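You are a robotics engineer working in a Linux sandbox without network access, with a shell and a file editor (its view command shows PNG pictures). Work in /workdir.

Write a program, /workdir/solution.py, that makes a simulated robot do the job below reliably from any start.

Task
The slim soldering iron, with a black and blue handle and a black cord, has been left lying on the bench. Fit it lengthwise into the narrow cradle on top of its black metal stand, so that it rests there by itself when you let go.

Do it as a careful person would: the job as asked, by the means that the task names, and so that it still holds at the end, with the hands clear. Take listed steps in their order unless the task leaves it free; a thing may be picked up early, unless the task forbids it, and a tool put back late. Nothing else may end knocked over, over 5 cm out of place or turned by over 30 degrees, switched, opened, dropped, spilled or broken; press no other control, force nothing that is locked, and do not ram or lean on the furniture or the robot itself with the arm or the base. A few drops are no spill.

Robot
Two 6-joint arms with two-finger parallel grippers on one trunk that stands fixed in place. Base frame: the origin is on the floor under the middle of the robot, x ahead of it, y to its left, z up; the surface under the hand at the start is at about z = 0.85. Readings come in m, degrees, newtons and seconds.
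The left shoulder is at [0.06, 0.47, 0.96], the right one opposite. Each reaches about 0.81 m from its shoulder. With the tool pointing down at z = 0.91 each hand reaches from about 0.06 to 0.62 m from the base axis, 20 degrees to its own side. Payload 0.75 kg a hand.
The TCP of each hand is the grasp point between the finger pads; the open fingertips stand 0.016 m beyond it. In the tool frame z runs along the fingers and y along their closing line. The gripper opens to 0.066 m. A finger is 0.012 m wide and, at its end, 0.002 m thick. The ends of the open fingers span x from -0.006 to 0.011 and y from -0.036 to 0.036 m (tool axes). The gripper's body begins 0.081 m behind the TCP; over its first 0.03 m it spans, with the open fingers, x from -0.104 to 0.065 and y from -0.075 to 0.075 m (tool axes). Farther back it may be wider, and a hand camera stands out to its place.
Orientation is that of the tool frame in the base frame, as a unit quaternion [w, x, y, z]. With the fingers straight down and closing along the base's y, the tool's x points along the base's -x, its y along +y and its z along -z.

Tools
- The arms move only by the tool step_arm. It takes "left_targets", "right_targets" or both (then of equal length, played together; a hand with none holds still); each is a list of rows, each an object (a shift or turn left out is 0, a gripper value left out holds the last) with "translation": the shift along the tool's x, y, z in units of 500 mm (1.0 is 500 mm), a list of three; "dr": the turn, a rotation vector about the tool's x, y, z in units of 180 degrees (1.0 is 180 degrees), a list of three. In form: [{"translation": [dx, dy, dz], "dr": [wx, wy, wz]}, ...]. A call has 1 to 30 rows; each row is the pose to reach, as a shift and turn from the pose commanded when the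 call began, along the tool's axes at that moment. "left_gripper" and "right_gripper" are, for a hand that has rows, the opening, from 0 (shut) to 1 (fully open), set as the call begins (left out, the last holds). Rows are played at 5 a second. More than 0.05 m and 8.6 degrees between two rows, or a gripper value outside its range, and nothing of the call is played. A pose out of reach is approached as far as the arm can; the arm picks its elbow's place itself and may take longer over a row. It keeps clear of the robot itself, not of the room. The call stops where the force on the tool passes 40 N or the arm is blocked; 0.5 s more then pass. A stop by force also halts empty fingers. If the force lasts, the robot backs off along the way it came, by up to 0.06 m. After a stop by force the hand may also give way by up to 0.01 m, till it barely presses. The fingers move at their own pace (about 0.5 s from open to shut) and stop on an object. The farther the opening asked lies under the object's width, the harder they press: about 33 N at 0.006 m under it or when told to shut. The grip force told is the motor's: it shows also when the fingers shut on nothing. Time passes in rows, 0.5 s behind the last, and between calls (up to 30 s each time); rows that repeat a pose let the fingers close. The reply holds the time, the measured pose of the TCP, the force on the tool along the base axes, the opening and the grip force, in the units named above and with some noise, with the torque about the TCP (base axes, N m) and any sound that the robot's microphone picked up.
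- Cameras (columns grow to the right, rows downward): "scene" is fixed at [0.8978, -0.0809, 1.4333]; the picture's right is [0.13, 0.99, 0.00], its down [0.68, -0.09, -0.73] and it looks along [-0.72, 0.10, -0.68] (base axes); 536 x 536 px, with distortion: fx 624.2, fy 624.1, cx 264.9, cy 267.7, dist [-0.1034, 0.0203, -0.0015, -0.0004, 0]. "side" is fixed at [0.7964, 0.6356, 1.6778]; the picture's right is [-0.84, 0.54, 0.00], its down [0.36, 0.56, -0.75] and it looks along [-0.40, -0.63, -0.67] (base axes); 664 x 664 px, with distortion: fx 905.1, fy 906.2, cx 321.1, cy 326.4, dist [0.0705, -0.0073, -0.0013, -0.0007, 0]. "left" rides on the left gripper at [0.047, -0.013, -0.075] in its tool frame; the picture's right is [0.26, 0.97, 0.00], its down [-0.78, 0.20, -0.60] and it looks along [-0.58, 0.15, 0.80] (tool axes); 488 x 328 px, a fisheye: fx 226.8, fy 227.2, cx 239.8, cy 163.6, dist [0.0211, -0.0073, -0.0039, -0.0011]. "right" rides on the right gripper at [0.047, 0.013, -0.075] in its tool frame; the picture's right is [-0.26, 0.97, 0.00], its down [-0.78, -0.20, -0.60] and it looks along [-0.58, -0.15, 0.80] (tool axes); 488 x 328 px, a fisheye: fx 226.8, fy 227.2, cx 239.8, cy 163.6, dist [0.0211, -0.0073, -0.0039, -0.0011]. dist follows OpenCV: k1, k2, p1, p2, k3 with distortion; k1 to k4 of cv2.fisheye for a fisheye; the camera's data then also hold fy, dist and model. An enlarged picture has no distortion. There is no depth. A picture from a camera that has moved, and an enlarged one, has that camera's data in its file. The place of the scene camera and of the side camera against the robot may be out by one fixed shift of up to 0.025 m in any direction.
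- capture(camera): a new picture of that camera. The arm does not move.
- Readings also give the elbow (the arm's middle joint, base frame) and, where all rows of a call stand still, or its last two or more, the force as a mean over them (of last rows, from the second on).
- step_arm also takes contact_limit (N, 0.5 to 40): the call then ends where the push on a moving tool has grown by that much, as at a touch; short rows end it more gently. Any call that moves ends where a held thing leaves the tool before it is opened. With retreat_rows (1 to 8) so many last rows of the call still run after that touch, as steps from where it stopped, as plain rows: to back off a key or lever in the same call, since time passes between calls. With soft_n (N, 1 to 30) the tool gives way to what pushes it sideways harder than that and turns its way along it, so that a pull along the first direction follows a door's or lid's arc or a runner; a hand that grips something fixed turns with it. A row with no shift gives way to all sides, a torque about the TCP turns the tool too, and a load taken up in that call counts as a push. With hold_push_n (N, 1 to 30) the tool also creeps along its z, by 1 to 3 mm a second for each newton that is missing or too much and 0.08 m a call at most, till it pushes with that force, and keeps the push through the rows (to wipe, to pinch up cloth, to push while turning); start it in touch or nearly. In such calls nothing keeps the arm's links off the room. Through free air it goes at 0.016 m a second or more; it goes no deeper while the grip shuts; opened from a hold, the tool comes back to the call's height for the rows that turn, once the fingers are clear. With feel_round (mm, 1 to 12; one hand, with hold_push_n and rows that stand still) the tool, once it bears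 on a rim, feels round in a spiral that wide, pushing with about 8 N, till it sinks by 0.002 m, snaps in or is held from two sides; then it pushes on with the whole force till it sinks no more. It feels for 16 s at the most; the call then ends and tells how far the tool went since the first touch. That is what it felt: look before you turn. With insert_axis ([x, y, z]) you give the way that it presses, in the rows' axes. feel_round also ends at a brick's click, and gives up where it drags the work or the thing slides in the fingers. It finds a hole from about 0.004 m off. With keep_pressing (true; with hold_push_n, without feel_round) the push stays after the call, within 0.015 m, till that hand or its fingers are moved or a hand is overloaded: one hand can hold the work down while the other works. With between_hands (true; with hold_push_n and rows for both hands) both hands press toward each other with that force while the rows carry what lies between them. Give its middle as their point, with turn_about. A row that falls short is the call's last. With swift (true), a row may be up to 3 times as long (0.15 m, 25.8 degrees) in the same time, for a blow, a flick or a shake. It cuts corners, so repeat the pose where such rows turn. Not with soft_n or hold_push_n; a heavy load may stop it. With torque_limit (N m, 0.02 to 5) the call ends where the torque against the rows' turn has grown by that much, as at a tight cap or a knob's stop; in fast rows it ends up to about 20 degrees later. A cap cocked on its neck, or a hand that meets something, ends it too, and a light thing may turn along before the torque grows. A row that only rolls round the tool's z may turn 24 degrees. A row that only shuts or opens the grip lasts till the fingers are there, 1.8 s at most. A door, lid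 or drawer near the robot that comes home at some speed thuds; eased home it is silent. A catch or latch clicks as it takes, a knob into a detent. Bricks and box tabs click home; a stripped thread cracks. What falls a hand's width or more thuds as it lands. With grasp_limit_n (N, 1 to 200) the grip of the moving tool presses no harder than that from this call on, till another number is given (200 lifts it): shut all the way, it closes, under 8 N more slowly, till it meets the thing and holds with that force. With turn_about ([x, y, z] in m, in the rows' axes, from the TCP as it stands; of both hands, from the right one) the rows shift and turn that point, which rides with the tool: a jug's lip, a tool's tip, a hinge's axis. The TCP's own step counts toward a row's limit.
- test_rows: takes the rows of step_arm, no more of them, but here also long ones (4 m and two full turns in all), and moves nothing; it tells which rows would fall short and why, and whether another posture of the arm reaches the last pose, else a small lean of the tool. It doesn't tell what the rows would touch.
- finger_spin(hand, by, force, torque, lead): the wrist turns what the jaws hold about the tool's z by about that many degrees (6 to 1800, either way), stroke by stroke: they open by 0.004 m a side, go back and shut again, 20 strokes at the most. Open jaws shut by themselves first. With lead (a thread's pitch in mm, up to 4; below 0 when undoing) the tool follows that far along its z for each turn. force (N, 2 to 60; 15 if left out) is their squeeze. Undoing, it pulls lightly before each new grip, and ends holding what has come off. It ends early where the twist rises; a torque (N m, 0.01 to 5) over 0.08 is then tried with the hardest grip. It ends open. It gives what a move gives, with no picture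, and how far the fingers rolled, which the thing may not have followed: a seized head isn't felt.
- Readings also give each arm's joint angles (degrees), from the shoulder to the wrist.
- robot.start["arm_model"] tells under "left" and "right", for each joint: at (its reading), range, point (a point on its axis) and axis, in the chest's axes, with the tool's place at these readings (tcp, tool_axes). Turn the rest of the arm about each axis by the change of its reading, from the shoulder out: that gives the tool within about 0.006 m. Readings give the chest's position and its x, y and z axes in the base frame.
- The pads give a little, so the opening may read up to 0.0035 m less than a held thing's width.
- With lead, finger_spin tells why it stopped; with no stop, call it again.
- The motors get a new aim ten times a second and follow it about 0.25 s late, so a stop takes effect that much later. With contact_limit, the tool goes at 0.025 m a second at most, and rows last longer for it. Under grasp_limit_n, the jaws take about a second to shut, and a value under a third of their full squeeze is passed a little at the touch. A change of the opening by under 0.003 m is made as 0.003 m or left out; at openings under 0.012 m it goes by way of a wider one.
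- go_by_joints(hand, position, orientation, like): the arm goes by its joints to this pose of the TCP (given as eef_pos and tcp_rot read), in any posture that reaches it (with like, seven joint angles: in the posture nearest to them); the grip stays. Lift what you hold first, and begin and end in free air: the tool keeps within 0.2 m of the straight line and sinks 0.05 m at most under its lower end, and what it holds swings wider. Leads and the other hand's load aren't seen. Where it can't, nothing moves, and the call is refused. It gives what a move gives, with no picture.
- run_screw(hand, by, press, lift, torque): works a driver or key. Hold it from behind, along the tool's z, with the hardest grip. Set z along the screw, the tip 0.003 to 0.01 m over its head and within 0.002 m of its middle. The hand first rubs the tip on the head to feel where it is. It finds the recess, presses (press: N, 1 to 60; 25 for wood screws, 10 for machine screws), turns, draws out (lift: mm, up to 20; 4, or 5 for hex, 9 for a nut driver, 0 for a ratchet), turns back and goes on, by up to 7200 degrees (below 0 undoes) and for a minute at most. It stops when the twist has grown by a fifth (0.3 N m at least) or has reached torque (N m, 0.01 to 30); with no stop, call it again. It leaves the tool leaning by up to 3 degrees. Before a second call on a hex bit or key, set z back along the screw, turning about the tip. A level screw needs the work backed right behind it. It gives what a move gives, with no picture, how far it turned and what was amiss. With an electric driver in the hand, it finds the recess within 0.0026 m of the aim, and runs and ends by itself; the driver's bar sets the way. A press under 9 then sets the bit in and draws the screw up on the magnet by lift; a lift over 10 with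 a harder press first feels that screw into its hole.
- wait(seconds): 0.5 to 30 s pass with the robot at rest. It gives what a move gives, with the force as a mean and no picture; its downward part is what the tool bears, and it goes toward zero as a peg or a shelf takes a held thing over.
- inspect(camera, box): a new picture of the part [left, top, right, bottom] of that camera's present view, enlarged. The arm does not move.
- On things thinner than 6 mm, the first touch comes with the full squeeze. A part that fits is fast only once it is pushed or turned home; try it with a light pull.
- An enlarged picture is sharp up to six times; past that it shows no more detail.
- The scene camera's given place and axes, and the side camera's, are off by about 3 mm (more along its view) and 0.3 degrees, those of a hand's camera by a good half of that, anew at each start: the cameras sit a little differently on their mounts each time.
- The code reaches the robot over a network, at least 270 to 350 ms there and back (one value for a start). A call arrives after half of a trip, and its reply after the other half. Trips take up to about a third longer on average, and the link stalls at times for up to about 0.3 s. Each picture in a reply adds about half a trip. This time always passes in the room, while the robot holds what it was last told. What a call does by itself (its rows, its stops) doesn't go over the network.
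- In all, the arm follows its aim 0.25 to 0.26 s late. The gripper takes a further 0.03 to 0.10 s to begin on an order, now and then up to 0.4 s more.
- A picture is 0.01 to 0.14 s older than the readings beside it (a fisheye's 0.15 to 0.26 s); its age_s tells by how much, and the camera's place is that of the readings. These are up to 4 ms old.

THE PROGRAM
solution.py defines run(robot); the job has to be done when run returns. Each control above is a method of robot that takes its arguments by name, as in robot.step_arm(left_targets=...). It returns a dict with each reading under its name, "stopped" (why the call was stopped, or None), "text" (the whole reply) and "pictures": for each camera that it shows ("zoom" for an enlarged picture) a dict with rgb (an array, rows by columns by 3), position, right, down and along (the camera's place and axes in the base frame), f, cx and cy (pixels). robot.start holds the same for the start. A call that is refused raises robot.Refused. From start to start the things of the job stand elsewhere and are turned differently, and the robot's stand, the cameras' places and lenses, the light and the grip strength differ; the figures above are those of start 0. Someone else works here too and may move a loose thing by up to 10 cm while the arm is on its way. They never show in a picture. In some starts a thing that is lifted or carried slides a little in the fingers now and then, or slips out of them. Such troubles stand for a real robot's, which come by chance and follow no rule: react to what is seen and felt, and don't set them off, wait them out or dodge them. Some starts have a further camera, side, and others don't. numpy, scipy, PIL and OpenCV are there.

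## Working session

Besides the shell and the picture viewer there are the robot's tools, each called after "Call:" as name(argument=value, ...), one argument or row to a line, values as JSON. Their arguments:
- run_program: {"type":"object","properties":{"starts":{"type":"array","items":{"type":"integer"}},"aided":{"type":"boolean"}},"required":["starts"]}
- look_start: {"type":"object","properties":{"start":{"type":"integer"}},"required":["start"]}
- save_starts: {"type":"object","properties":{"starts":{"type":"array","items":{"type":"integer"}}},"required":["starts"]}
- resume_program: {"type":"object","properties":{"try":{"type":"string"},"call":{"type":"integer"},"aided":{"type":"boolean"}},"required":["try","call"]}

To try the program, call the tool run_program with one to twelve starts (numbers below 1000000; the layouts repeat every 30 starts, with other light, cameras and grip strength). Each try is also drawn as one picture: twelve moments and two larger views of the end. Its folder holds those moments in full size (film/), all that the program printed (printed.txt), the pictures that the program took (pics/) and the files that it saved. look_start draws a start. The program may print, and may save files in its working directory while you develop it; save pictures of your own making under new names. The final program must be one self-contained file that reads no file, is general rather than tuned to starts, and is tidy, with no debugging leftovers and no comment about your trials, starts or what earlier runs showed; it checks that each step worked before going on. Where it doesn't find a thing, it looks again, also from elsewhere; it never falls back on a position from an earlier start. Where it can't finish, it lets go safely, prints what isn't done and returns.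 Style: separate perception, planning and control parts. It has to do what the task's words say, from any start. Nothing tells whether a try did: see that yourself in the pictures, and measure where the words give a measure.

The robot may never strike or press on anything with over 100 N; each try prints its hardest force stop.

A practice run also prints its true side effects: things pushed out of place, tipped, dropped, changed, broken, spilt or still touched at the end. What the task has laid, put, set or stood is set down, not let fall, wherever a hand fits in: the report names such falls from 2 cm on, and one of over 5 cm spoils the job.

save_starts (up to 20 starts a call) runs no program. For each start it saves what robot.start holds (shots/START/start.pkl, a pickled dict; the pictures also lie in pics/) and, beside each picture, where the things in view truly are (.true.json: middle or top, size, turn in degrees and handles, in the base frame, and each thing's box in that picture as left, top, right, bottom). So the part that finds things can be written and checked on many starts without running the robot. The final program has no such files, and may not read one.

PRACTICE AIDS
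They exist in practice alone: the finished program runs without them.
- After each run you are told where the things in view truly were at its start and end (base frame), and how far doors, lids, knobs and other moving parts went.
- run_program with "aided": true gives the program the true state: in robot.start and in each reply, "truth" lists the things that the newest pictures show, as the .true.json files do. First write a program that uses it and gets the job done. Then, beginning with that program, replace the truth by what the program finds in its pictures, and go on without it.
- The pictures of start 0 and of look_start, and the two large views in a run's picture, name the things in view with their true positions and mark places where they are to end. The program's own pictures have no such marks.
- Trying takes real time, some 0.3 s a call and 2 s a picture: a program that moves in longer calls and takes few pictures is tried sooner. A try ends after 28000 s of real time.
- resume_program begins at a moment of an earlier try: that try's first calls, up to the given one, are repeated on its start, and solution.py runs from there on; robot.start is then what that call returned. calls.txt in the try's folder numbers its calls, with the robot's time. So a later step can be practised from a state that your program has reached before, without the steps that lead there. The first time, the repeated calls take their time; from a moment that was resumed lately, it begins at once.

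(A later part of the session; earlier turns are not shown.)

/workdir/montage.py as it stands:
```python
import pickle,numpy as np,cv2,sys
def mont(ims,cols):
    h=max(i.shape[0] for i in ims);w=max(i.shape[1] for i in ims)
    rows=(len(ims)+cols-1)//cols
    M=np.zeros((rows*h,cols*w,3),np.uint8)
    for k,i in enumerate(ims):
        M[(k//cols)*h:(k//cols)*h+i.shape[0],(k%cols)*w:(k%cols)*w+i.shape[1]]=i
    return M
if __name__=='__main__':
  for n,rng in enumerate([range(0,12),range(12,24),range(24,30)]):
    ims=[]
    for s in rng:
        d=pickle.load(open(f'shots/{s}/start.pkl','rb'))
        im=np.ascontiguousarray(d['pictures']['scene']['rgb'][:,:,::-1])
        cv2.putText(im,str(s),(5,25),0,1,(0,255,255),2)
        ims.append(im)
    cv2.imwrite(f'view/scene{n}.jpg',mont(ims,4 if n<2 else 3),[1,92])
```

View /workdir/view/scene0.jpg

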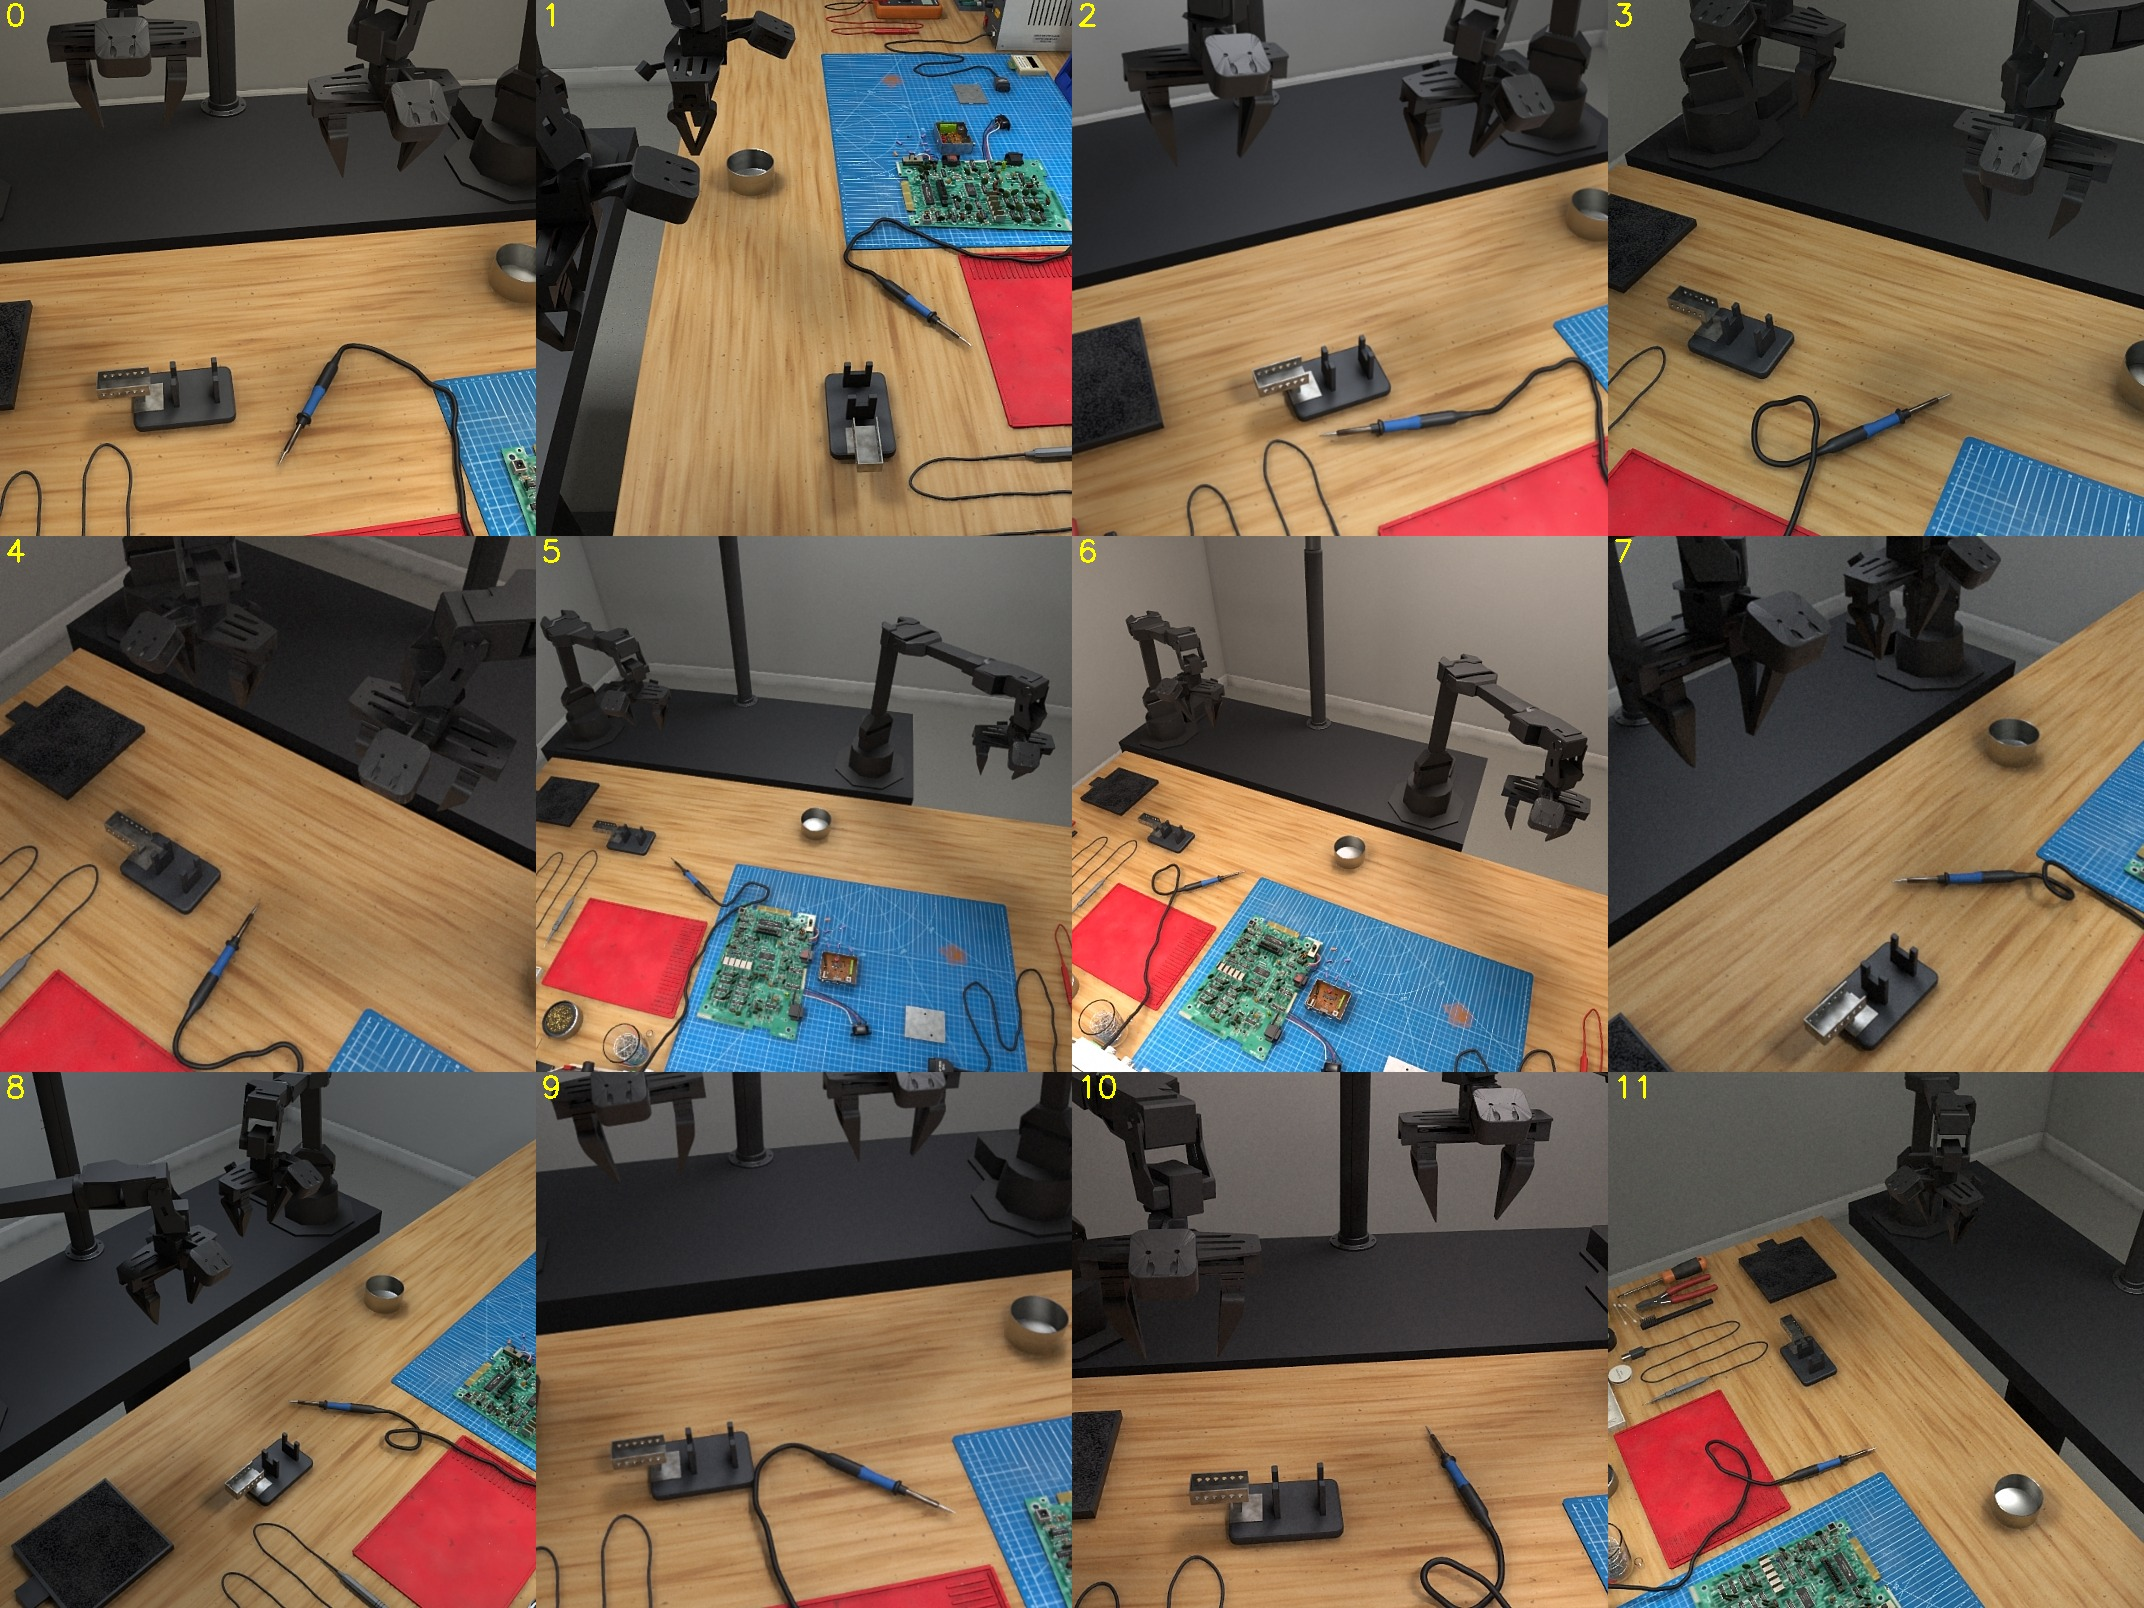

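View /workdir/view/scene1.jpg

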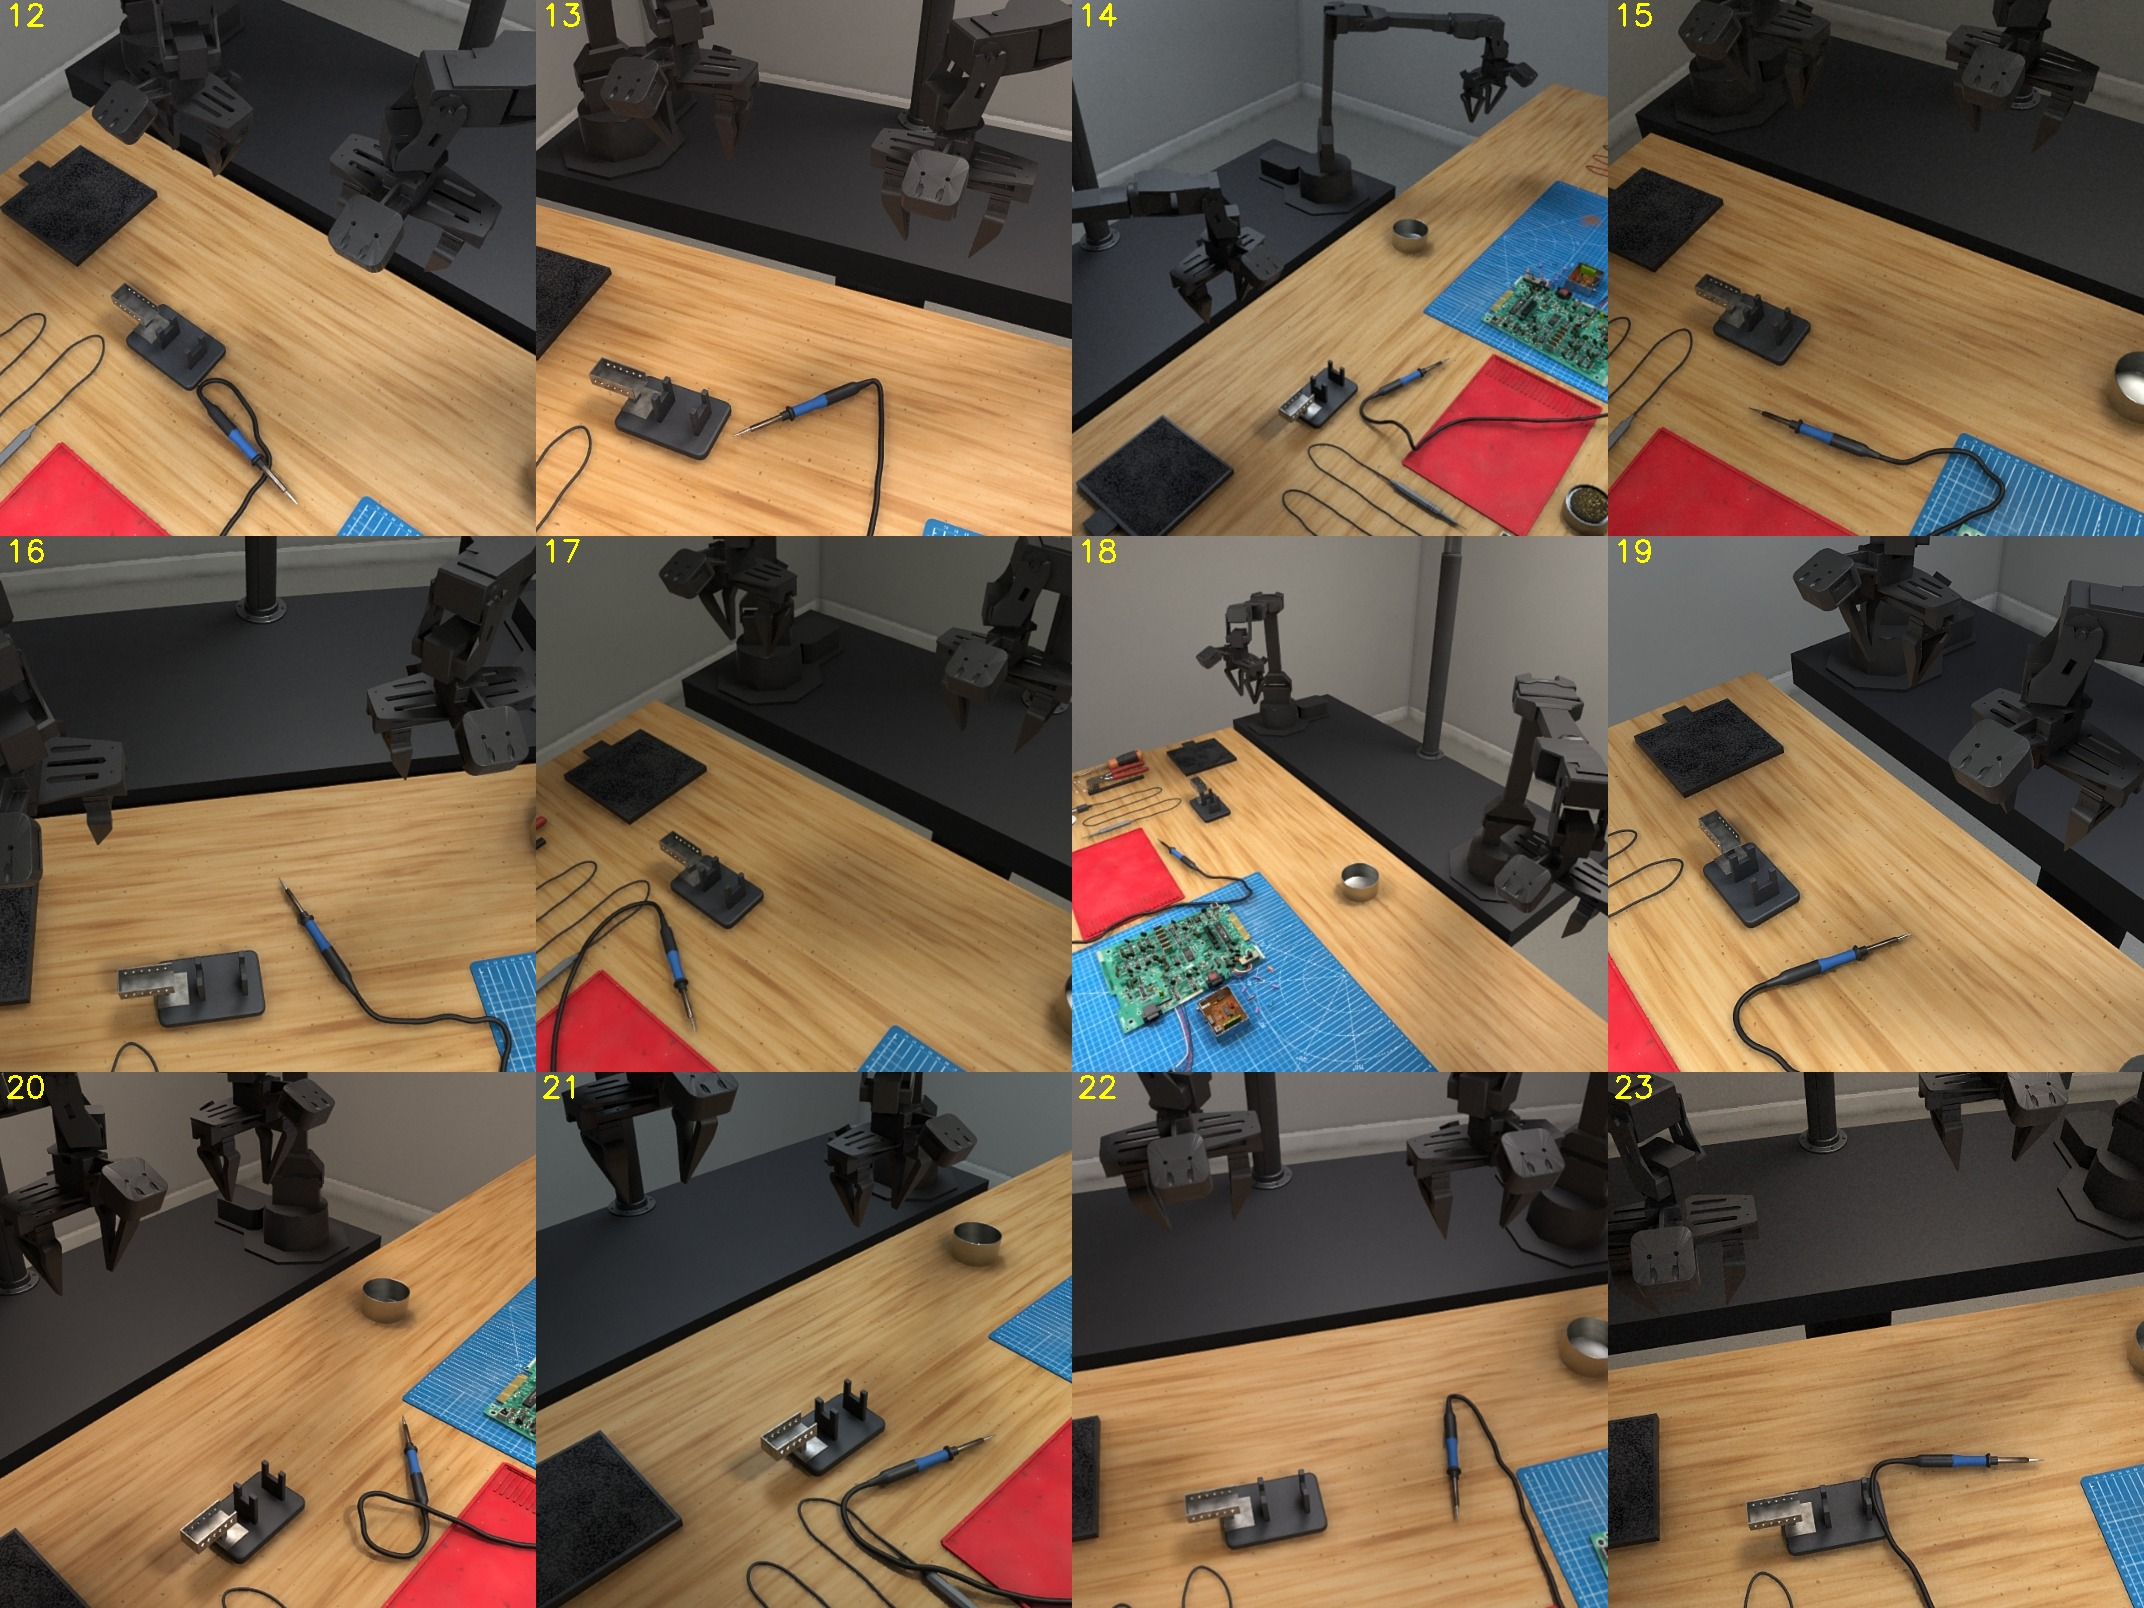

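View /workdir/view/scene2.jpg

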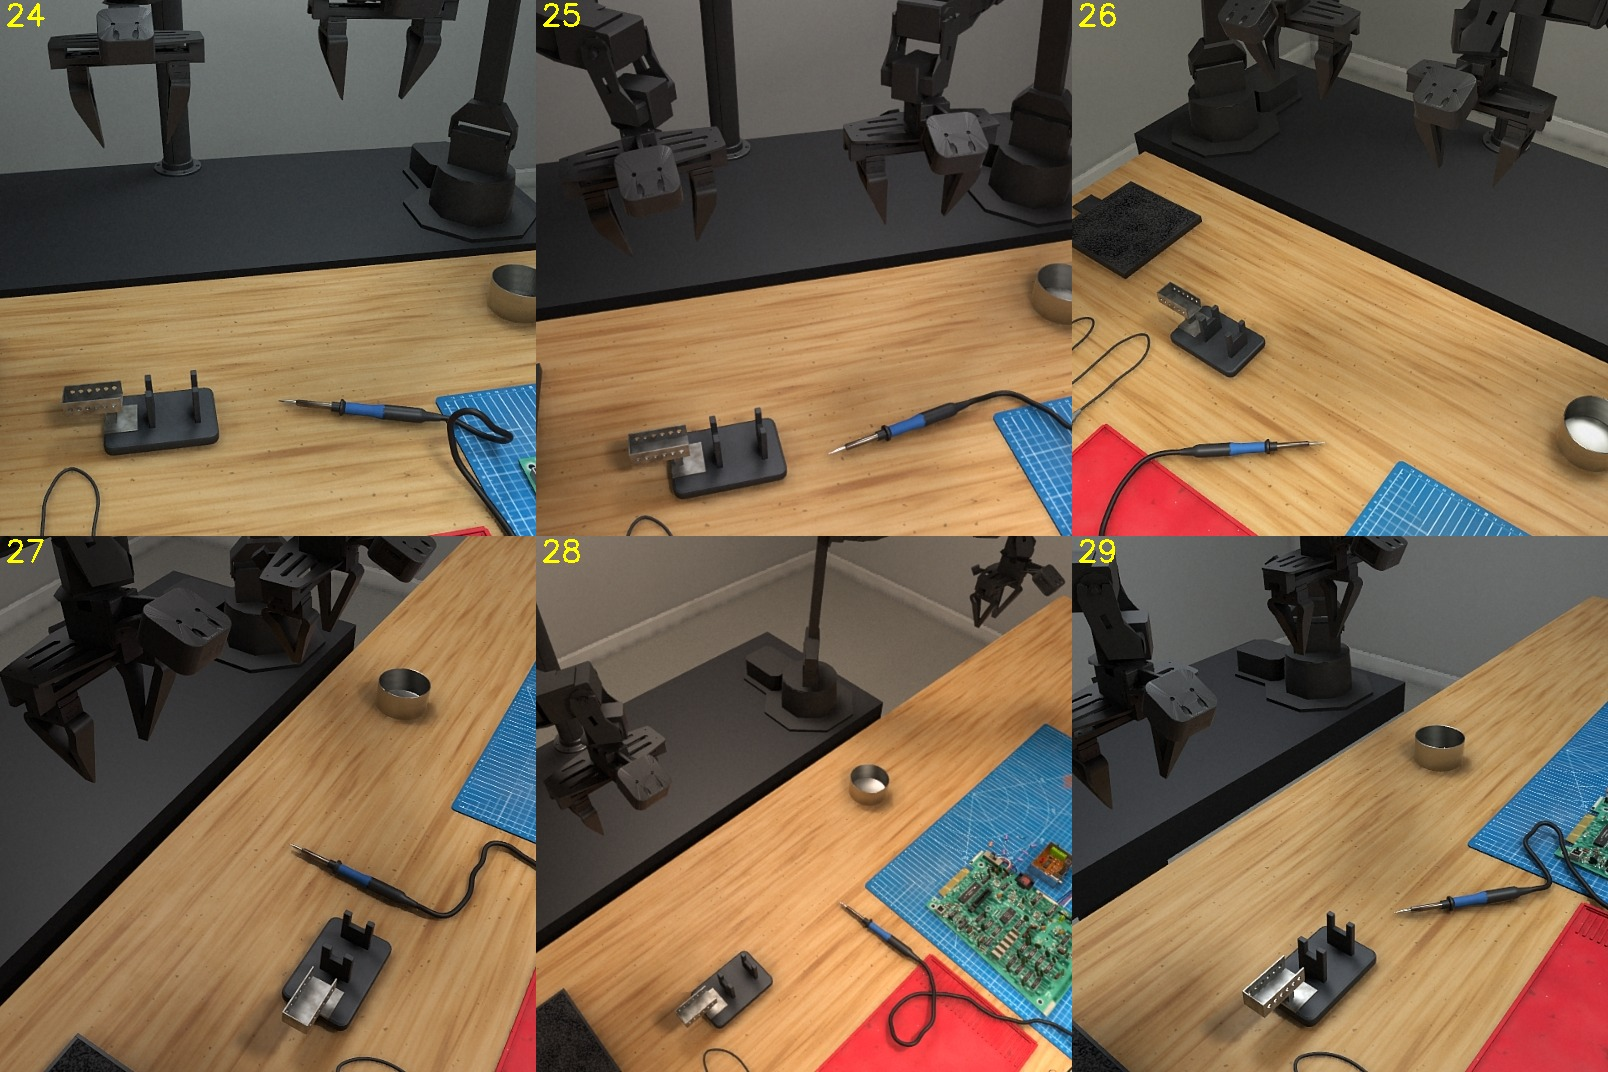

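```bash
cd /workdir; cat > common.py <<'E'
import numpy as np, cv2
from scipy.spatial.transform import Rotation as Rot
def q2R(q): return Rot.from_quat([q[1],q[2],q[3],q[0]]).as_matrix()
def R2q(R):
    q=Rot.from_matrix(R).as_quat(); return [float(q[3]),float(q[0]),float(q[1]),float(q[2])]
def project(p,P):
    P=np.atleast_2d(np.asarray(P,float))
    d=P-np.asarray(p['position'])
    x=d@np.asarray(p['right']);y=d@np.asarray(p['down']);z=d@np.asarray(p['along'])
    k=p.get('dist'); m=p.get('model')
    if m=='fisheye':
        r=np.hypot(x,y);th=np.arctan2(r,z);t2=th*th
        td=th*(1+k[0]*t2+k[1]*t2**2+k[2]*t2**3+k[3]*t2**4)
        s=td/np.maximum(r,1e-12);a=x*s;b=y*s
    else:
        a=x/z;b=y/z
        if k is not None:
            r2=a*a+b*b;g=1+k[0]*r2+k[1]*r2**2+k[4]*r2**3
            a,b=a*g+2*k[2]*a*b+k[3]*(r2+2*a*a),b*g+k[2]*(r2+2*b*b)+2*k[3]*a*b
    return np.stack([p['f']*a+p['cx'],p.get('fy',p['f'])*b+p['cy']],1)
E
cat common.py > solution.py; cat >> solution.py <<'E'
import pickle
def run(robot):
    s=robot.start
    print([a for a in dir(robot) if not a.startswith('_')])
    T={t['name']:t for t in s['truth']['things']} if isinstance(s['truth'],dict) else {t['name']:t for t in s['truth']}
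    print(T)
    out={}
    for cam in ('scene','side'):
        if cam not in s['pictures']: continue
        p=s['pictures'][cam]
        for name,half in (('iron stand',0.085),('soldering iron',0.09)):
            c=np.array(T[name]['centre'])
            uv=project(p,c)[0]; h=half*p['f']/np.linalg.norm(c-p['position'])
            r=robot.inspect(camera=cam,box=[int(uv[0]-h),int(uv[1]-h),int(uv[0]+h),int(uv[1]+h)])
            print(r['text'][:600]); print({k:(v if k!='rgb' else v.shape) for k,v in r['pictures']['zoom'].items()})
            out[cam,name]=r['pictures']['zoom']
    r=robot.capture(camera='right'); print(r['text'],r.keys(),r['pictures'].keys())
    r=robot.step_arm(right_targets=[{'translation':[-0.05,0,0]},{'translation':[-0.1,0,0]}]); print(r['text'],r.keys(),r['pictures'].keys())
    r=robot.inspect(camera='right',box=[200,100,360,260]);print({k:(v if k!='rgb' else v.shape) for k,v in r['pictures']['zoom'].items()})
    r=robot.test_rows(right_targets=[{'translation':[-0.8,0,0]},{'translation':[-1.2,0,0]}]); print(r)
    pickle.dump(out,open('zooms.pkl','wb'))
E
```

```text
(no output)
```

Call:
run_program(
  starts=[0],
  aided=true,
)

```text
start 0: the program ran to its end; ended at 4 s after 8 calls; force stops 0; side effects: none; picture: runs/003_start0/film.png
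truly, at the start (base frame, m): soldering iron middle [0.511, 0.036, 0.859], turned -34.0 degrees; iron cradle top [0.48, -0.086, 0.886], turned -90.0 degrees; scrap tin middle [0.35, 0.35, 0.87], turned -90.0 degrees; iron stand middle [0.48, -0.117, 0.876], turned -90.0 degrees; reset button middle [0.615, 0.233, 0.867], slid to -0.0 (shut 0.0, open 0.002); new carbon filter middle [0.39, -0.388, 0.856], turned 0.0 degrees; iron cord middle [0.685, 0.162, 0.872]
truly, at the end (base frame, m): soldering iron middle [0.511, 0.036, 0.859], turned -34.0 degrees; iron cradle top [0.48, -0.086, 0.886], turned -90.0 degrees; iron stand middle [0.48, -0.117, 0.876], turned -90.0 degrees; scrap tin middle [0.35, 0.35, 0.87], turned -90.0 degrees; new carbon filter middle [0.39, -0.388, 0.856], turned 0.0 degrees; reset button middle [0.615, 0.233, 0.867], slid to -0.0 (shut 0.0, open 0.002); iron cord middle [0.685, 0.162, 0.872]; probe cable middle [0.639, -0.228, 0.852]
truly, parts that move: reset button slides from 0 (shut) to 2 (open) mm: -0 at the start, -0 to -0 on the way, -0 at the end
.8, 53.9]
right_elbow: [0.1379, -0.363, 1.236]
right joints allow a turn about the tool's z of: [120.0, -220.0]
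chest position: [-0.0001, -0.0, 0.96]
chest axes: [[1.0, 0.0, 0.0], [0.0, 1.0, 0.0], [0.0, 0.0, 1.0]] dict_keys(['stopped', 'text', 'time_s', 'left_eef_pos', 'left_tcp_rot', 'left_ft_force', 'left_wrist_torque', 'left_gripper_width', 'left_grasp_force', 'left_joint angles', 'left_elbow', 'right_eef_pos', 'right_tcp_rot', 'right_ft_force', 'right_wrist_torque', 'right_gripper_width', 'right_grasp_force', 'right_joint angles', 'right_elbow', "right joints allow a turn about the tool's z of", 'chest position', 'chest axes', 'truth', 'pictures']) dict_keys([])
{'position': array([ 0.2641, -0.1118,  1.166 ]), 'right': array([ 0.2556,  0.9667, -0.0045]), 'down': array([ 0.7767, -0.2026,  0.5964]), 'along': array([ 0.5757, -0.156 , -0.8027]), 'f': 598.3, 'cx': 113.6, 'cy': 189.2, 'age_s': 0.212, 'rgb': (488, 488, 3)}
{'stopped': None, 'text': 'right hand would fall short: row 1, 2 (row 1: the arm is stretched; short by 0.282 m and 0.0 degrees; no clear posture reaches the last pose from here)', 'right hand would fall short': 'row 1, 2 (row 1: the arm is stretched; short by 0.282 m and 0.0 degrees; no clear posture reaches the last pose from here)', 'truth': [{'name': 'soldering iron', 'centre': [0.511, 0.036, 0.859], 'size': [0.162, 0.017, 0.017], 'yaw': -34.0, 'tilt': 2, 'foot_top_z': [0.85, 0.868]}, {'name': 'iron cradle', 'top': [0.48, -0.086, 0.886], 'size': [0.1, 0.018], 'yaw': -90.0}, {'name': 'iron stand', 'centre': [0.48, -0.117, 0.876], 'size': [0.143, 0.072, 0.053], 'yaw': -90.0, 'tilt': 0, 'foot_top_z': [0.85, 0.903]}, {'name': 'scrap tin', 'centre': [0.35, 0.35, 0.87], 'size': [0.076, 0.076, 0.04], 'yaw': -90.0, 'tilt': 0, 'foot_top_z': [0.85, 0.89]}, {'name': 'new carbon filter', 'centre': [0.39, -0.388, 0.856], 'size': [0.16, 0.012, 0.196], 'yaw': 0.0, 'tilt': 90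, 'foot_top_z': [0.85, 0.862]}, {'name': 'reset button', 'centre': [0.615, 0.233, 0.867], 'handles': [[0.615, 0.233, 0.873]], 'moves': 'slides', 'axis': [0.0, 0.0, -1.0], 'now': -0.0, 'shut_open': [0.0, 0.002]}, {'name': 'iron cord', 'centre': [0.685, 0.162, 0.872], 'corners': [[0.985, 0.152, 0.938], [0.985, 0.152, 0.938], [0.44, 0.131, 0.853], [0.439, 0.086, 0.859]], 'top_z': 0.938}, {'name': 'probe cable', 'centre': [0.639, -0.228, 0.852], 'corners': [[0.732, -0.29, 0.857], [0.762, -0.214, 0.852], [0.534, -0.172, 0.852], [0.554, -0.276, 0.852]], 'top_z': 0.857}], 'pictures': {}}
```

```bash
cd /workdir; ls -R runs/003_start0; cat runs/003_start0/printed.txt | cut -c1-700 | head -120; cat runs/003_start0/calls.txt
```

```text
runs/003_start0:
calls.txt
film
film.png
pics
printed.txt
solution.py
zooms.pkl

runs/003_start0/film:
00_0s.png
01_0s.png
02_0s.png
03_0s.png
04_0s.png
05_0s.png
06_4s.png
07_4s.png
08_4s.png
09_4s.png
10_4s.png
11_4s.png

runs/003_start0/pics:
000_left.json
000_left.png
000_right.json
000_right.png
000_scene.json
000_scene.png
000_side.json
000_side.png
001_zoom.json
001_zoom.png
002_zoom.json
002_zoom.png
003_zoom.json
003_zoom.png
004_zoom.json
004_zoom.png
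005_right.json
005_right.png
007_zoom.json
007_zoom.png
['Refused', 'start']
{'soldering iron': {'name': 'soldering iron', 'centre': [0.511, 0.036, 0.859], 'size': [0.162, 0.017, 0.017], 'yaw': -34.0, 'tilt': 2, 'foot_top_z': [0.85, 0.868]}, 'iron cradle': {'name': 'iron cradle', 'top': [0.48, -0.086, 0.886], 'size': [0.1, 0.018], 'yaw': -90.0}, 'scrap tin': {'name': 'scrap tin', 'centre': [0.35, 0.35, 0.87], 'size': [0.076, 0.076, 0.04], 'yaw': -90.0, 'tilt': 0, 'foot_top_z': [0.85, 0.89]}, 'iron stand': {'name': 'iron stand', 'centre': [0.48, -0.117, 0.876], 'size': [0.143, 0.072, 0.053], 'yaw': -90.0, 'tilt': 0, 'foot_top_z': [0.85, 0.903]}, 'reset button': {'name': 'reset button', 'centre': [0.615, 0.233, 0.867], 'handles': [[0.615, 0.233, 0.873]], 'moves': 'slid
3.45 times; it has an f, cx and cy of its own
{'position': array([ 0.8978, -0.0809,  1.4333]), 'right': array([0.1328, 0.9911, 0.    ]), 'down': array([ 0.6762, -0.0906, -0.7312]), 'along': array([-0.7247,  0.0971, -0.6822]), 'f': 2151.2, 'cx': 561.9, 'cy': -139.2, 'age_s': 0.064, 'rgb': (536, 536, 3)}
3.26 times; it has an f, cx and cy of its own
{'position': array([ 0.8978, -0.0809,  1.4333]), 'right': array([0.1328, 0.9911, 0.    ]), 'down': array([ 0.6762, -0.0906, -0.7312]), 'along': array([-0.7247,  0.0971, -0.6822]), 'f': 2037.8, 'cx': 74.2, 'cy': -174.2, 'age_s': 0.056, 'rgb': (536, 536, 3)}
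4.93 times; it has an f, cx and cy of its own
{'position': array([0.7964, 0.6356, 1.6778]), 'right': array([-0.8443,  0.5359,  0.    ]), 'down': array([ 0.3569,  0.5624, -0.7459]), 'along': array([-0.3997, -0.6298, -0.6661]), 'f': 4460.5, 'cx': 868.3, 'cy': 90.4, 'age_s': 0.097, 'rgb': (664, 664, 3)}
4.29 times; it has an f, cx and cy of its own
{'position': array([0.7964, 0.6356, 1.6778]), 'right': array([-0.8443,  0.5359,  0.    ]), 'down': array([ 0.3569,  0.5624, -0.7459]), 'along': array([-0.3997, -0.6298, -0.6661]), 'f': 3885.7, 'cx': 634.2, 'cy': -307.7, 'age_s': 0.098, 'rgb': (664, 664, 3)}
taken dict_keys(['stopped', 'text', 'taken', 'truth', 'pictures']) dict_keys(['right'])
time_s: 3.4
left_eef_pos: [0.3308, 0.1264, 1.049]
left_tcp_rot: [-0.003, 0.0, 1.0, 0.004]
left_ft_force: [1.7, -2.3, 1.0]
left_wrist_torque: [0.19, 0.16, 0.01]
left_gripper_width: 0.066
left_grasp_force: 0.0
left_joint angles: [51.7, 16.1, 0.0, 70.7, 0.0, 93.9, 51.7]
left_elbow: [0.1471, 0.3599, 1.232]
right_eef_pos: [0.3105, -0.1251, 1.0906]
right_tcp_rot: [-0.001, -0.001, 1.0, -0.003]
right_ft_force: [-10.3, -13.0, -9.9]
right_wrist_torque: [0.26, -0.07, -0.04]
right_gripper_width: 0.066
right_grasp_force: 0.0
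right_joint angles: [54.0, 14.4, 0.0, 65.1, 0.0, 100.8, 53.9]
right_elbow: [0.1379, -0.363, 1.236]
right joints allow a turn about the tool's z of: [120.0, -220.0]
chest position: [-0.0001, -0.0, 0.96]
chest axes: [[1.0, 0.0, 0.0], [0.0, 1.0, 0.0], [0.0, 0.0, 1.0]] dict_keys(['stopped', 'text', 'time_s', 'left_eef_pos', 'left_tcp_rot', 'left_ft_force', 'left_wrist_torque', 'left_gripper_width', 'left_grasp_force', 'left_joint angles', 'left_elbow', 'right_eef_pos', 'right_tcp_rot', 'right_ft_force', 'right_wrist_torque', 'right_gripper_width', 'right_grasp_force', 'right_joint angles', 'right_elbow', "right joints allow a turn about the tool's z of", 'chest position', 'chest axes', 'truth', 'pictures']) dict_keys([])
{'position': array([ 0.2641, -0.1118,  1.166 ]), 'right': array([ 0.2556,  0.9667, -0.0045]), 'down': array([ 0.7767, -0.2026,  0.5964]), 'along': array([ 0.5757, -0.156 , -0.8027]), 'f': 598.3, 'cx': 113.6, 'cy': 189.2, 'age_s': 0.212, 'rgb': (488, 488, 3)}
{'stopped': None, 'text': 'right hand would fall short: row 1, 2 (row 1: the arm is stretched; short by 0.282 m and 0.0 degrees; no clear posture reaches the last pose from here)', 'right hand would fall short': 'row 1, 2 (row 1: the arm is stretched; short by 0.282 m and 0.0 degrees; no clear posture reaches the last pose from here)', 'truth': [{'name': 'soldering iron', 'centre': [0.511, 0.036, 0.859], 'size': [0.162, 0.017, 0.017], 'yaw': -34.0, 'tilt': 2, 'foot_top_z': [0.85, 0.868]}, {'name': 'iron cradle', 'top': [0.48, -0.086, 0.886], 'size': [0.1, 0.018], 'yaw': -90.0}, {'name': 'iron stand', 'centre': [0.48, -0.117, 0.876], 'size': [0.143, 0.072, 0.053], 'yaw': -90.0, 'tilt': 0, 'fo
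1 0.2 s inspect
2 0.7 s inspect
3 1.1 s inspect
4 1.6 s inspect
5 2.0 s capture
6 3.4 s step_arm
7 3.8 s inspect
8 4.2 s test_rows
```

```bash
cd /workdir; python3 -c "
from montage import *
ims=[cv2.resize(cv2.imread(f'runs/003_start0/pics/00{i}_zoom.png'),(800,800),interpolation=cv2.INTER_CUBIC) for i in (1,2,3,4)]
ims=[(255*(i/255.)**0.7).astype(np.uint8) for i in ims]
cv2.imwrite('view/z.jpg',mont(ims,2),[1,93])"
```

```text
(no output)
```

View /workdir/view/z.jpg

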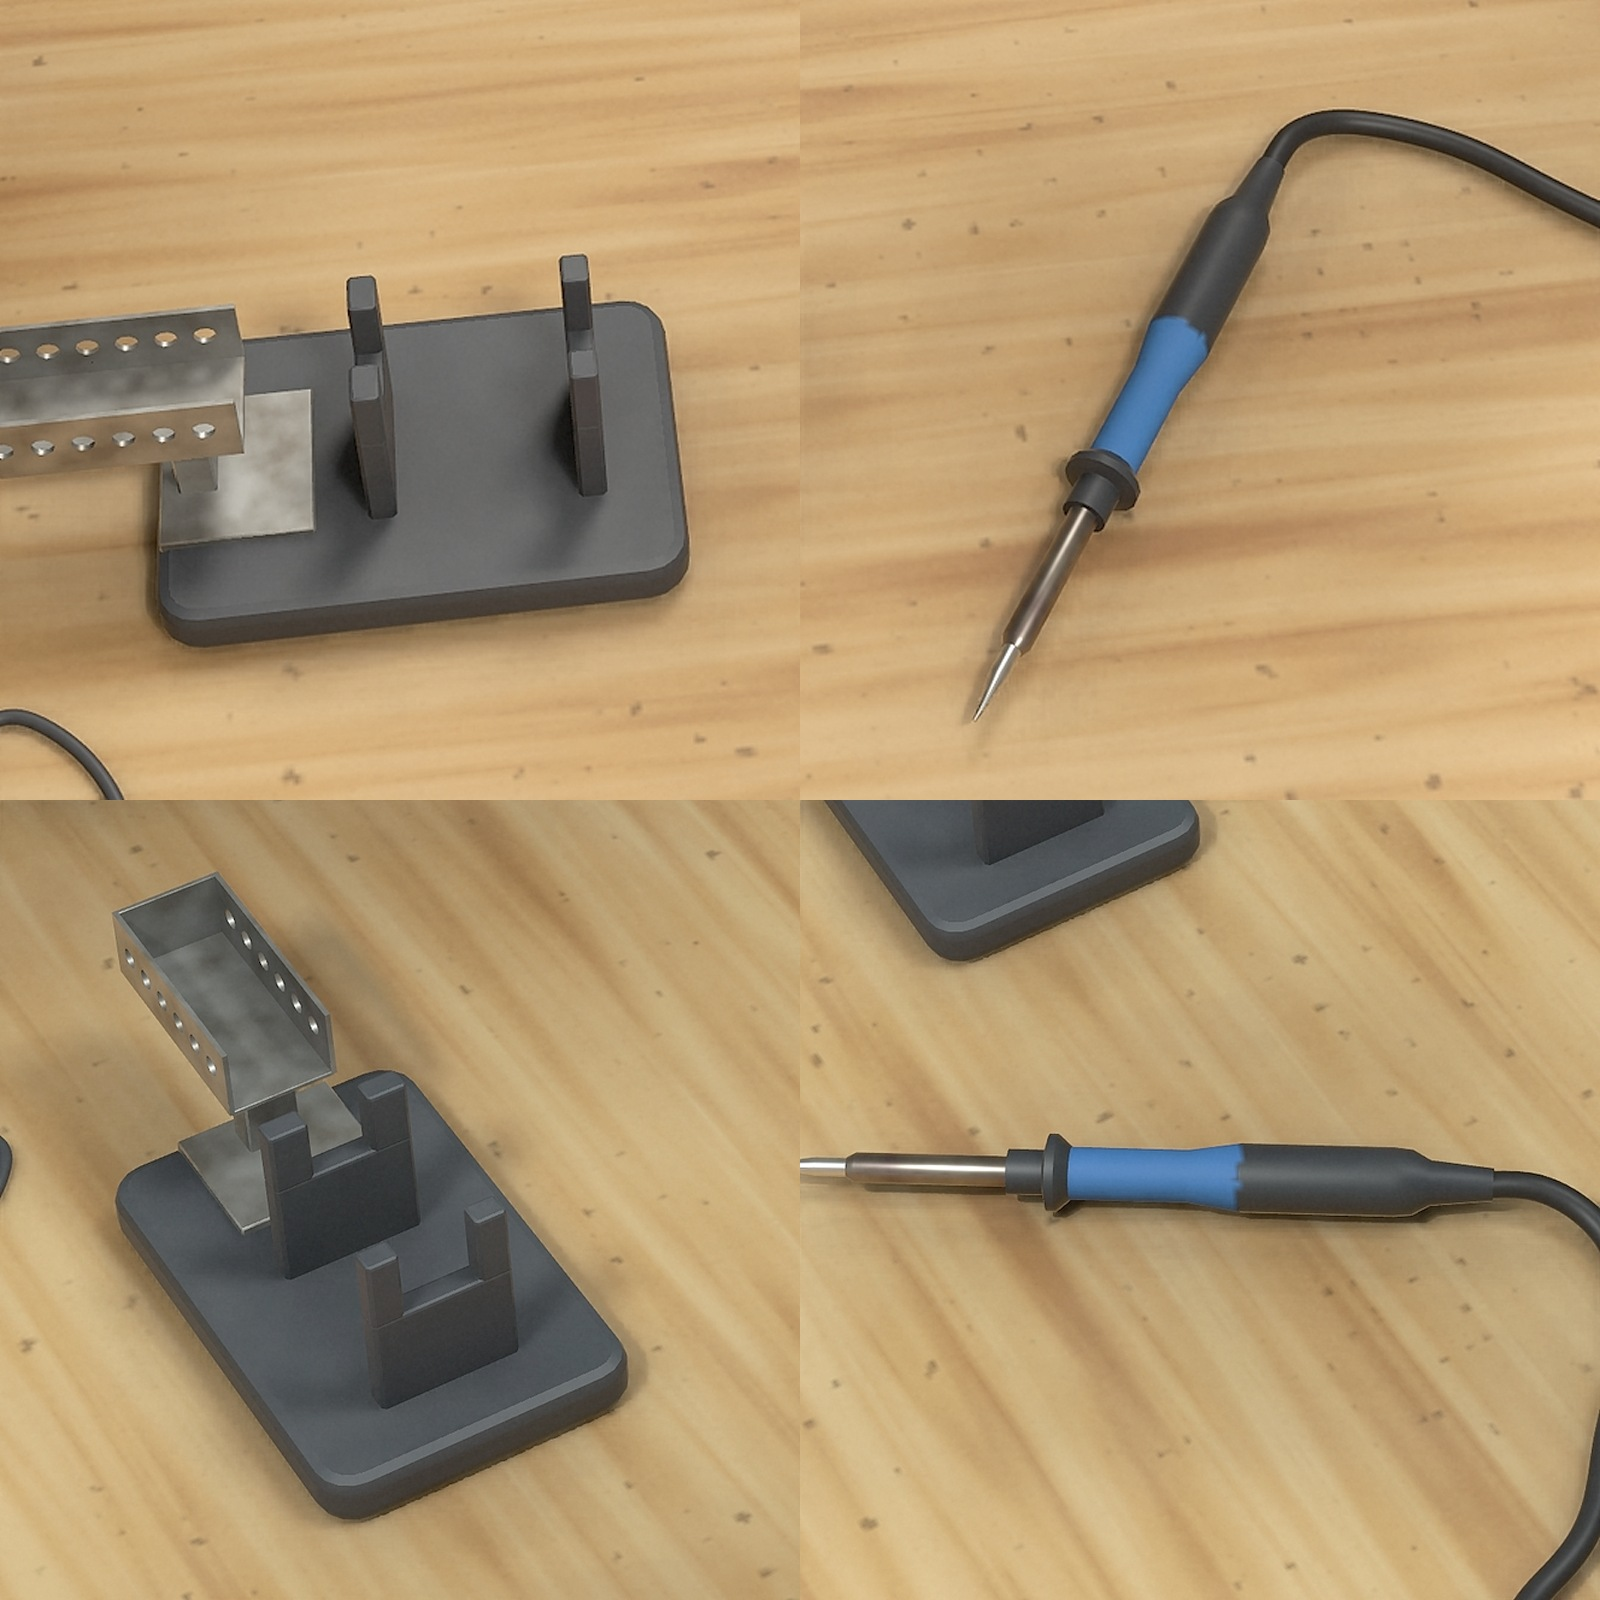

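```bash
cd /workdir; cat > tri.py <<'E'
import pickle,numpy as np
from common import *
Z=pickle.load(open('runs/003_start0/zooms.pkl','rb'))
def ray(p,uv,sc):
    n=p['rgb'].shape[0]; u=(np.array(uv)+.5)*n/800-.5
    d=p['along']+p['right']*(u[0]-p['cx'])/p['f']+p['down']*(u[1]-p['cy'])/p['f']; return p['position'],d/np.linalg.norm(d)
def tri(a,b):
    A=np.zeros((3,3));B=np.zeros(3)
    for o,d in (a,b):
        M=np.eye(3)-np.outer(d,d);A+=M;B+=M@o
    P=np.linalg.solve(A,B); n=np.cross(a[1],b[1]);n/=np.linalg.norm(n)
    return (P*1000).round(1),round(1000*(a[0]-b[0])@n,1)
s,d=Z['scene','iron stand'],Z['side','iron stand']
for n,a,b in [('rear near',(586,362),(377,451)),('rear far',(574,264),(485,408)),('front near',(365,377),(283,328)),('front far',(361,286),(381,282)),('trough near top',(237,398),(225,260)),('trough far top',(235,305),(327,214)),('trough near bot',(243,452),(232,313)),('plate near rear',(314,528),(243,430)),('rear fork foot near rear',(606,493),(384,609)),('front fork foot',(397,516),(288,479))]:
    print(n,tri(ray(s,a,0),ray(d,b,0)))
s,d=Z['scene','soldering iron'],Z['side','soldering iron']
for n,a,b in [('barrel end',(212,645),(48,365)),('collar front',(287,508),(208,370)),('blue front',(322,455),(268,373)),('blue rear',(380,335),(442,377)),('tail',(474,165),(694,383))]:
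    print(n,tri(ray(s,a,0),ray(d,b,0)))
E
python3 tri.py
```

```text
rear near (array([501.6, -78.5, 908. ]), np.float64(3.1))
rear far (array([476.7, -78.9, 907.4]), np.float64(4.4))
front near (array([ 500.4, -122.3,  907.4]), np.float64(5.4))
front far (array([ 477.7, -122.5,  908.5]), np.float64(4.9))
trough near top (array([ 501.4, -147.8,  906.7]), np.float64(5.1))
trough far top (array([ 477.6, -148.4,  906.9]), np.float64(4.2))
trough near bot (array([ 501.4, -149. ,  889.5]), np.float64(4.0))
plate near rear (array([ 506.8, -137.1,  867.9]), np.float64(4.5))
rear fork foot near rear (array([504.5, -76.6, 865.7]), np.float64(4.2))
front fork foot (array([ 504.8, -120.2,  866.3]), np.float64(4.1))
barrel end (array([570.9, -15. , 862.3]), np.float64(4.6))
collar front (array([541.6,   6.2, 863.5]), np.float64(5.2))
blue front (array([531.3,  15.7, 866. ]), np.float64(5.7))
blue rear (array([498.7,  35.1, 862.4]), np.float64(4.5))
tail (array([452.9,  66.9, 862.6]), np.float64(3.5))
```

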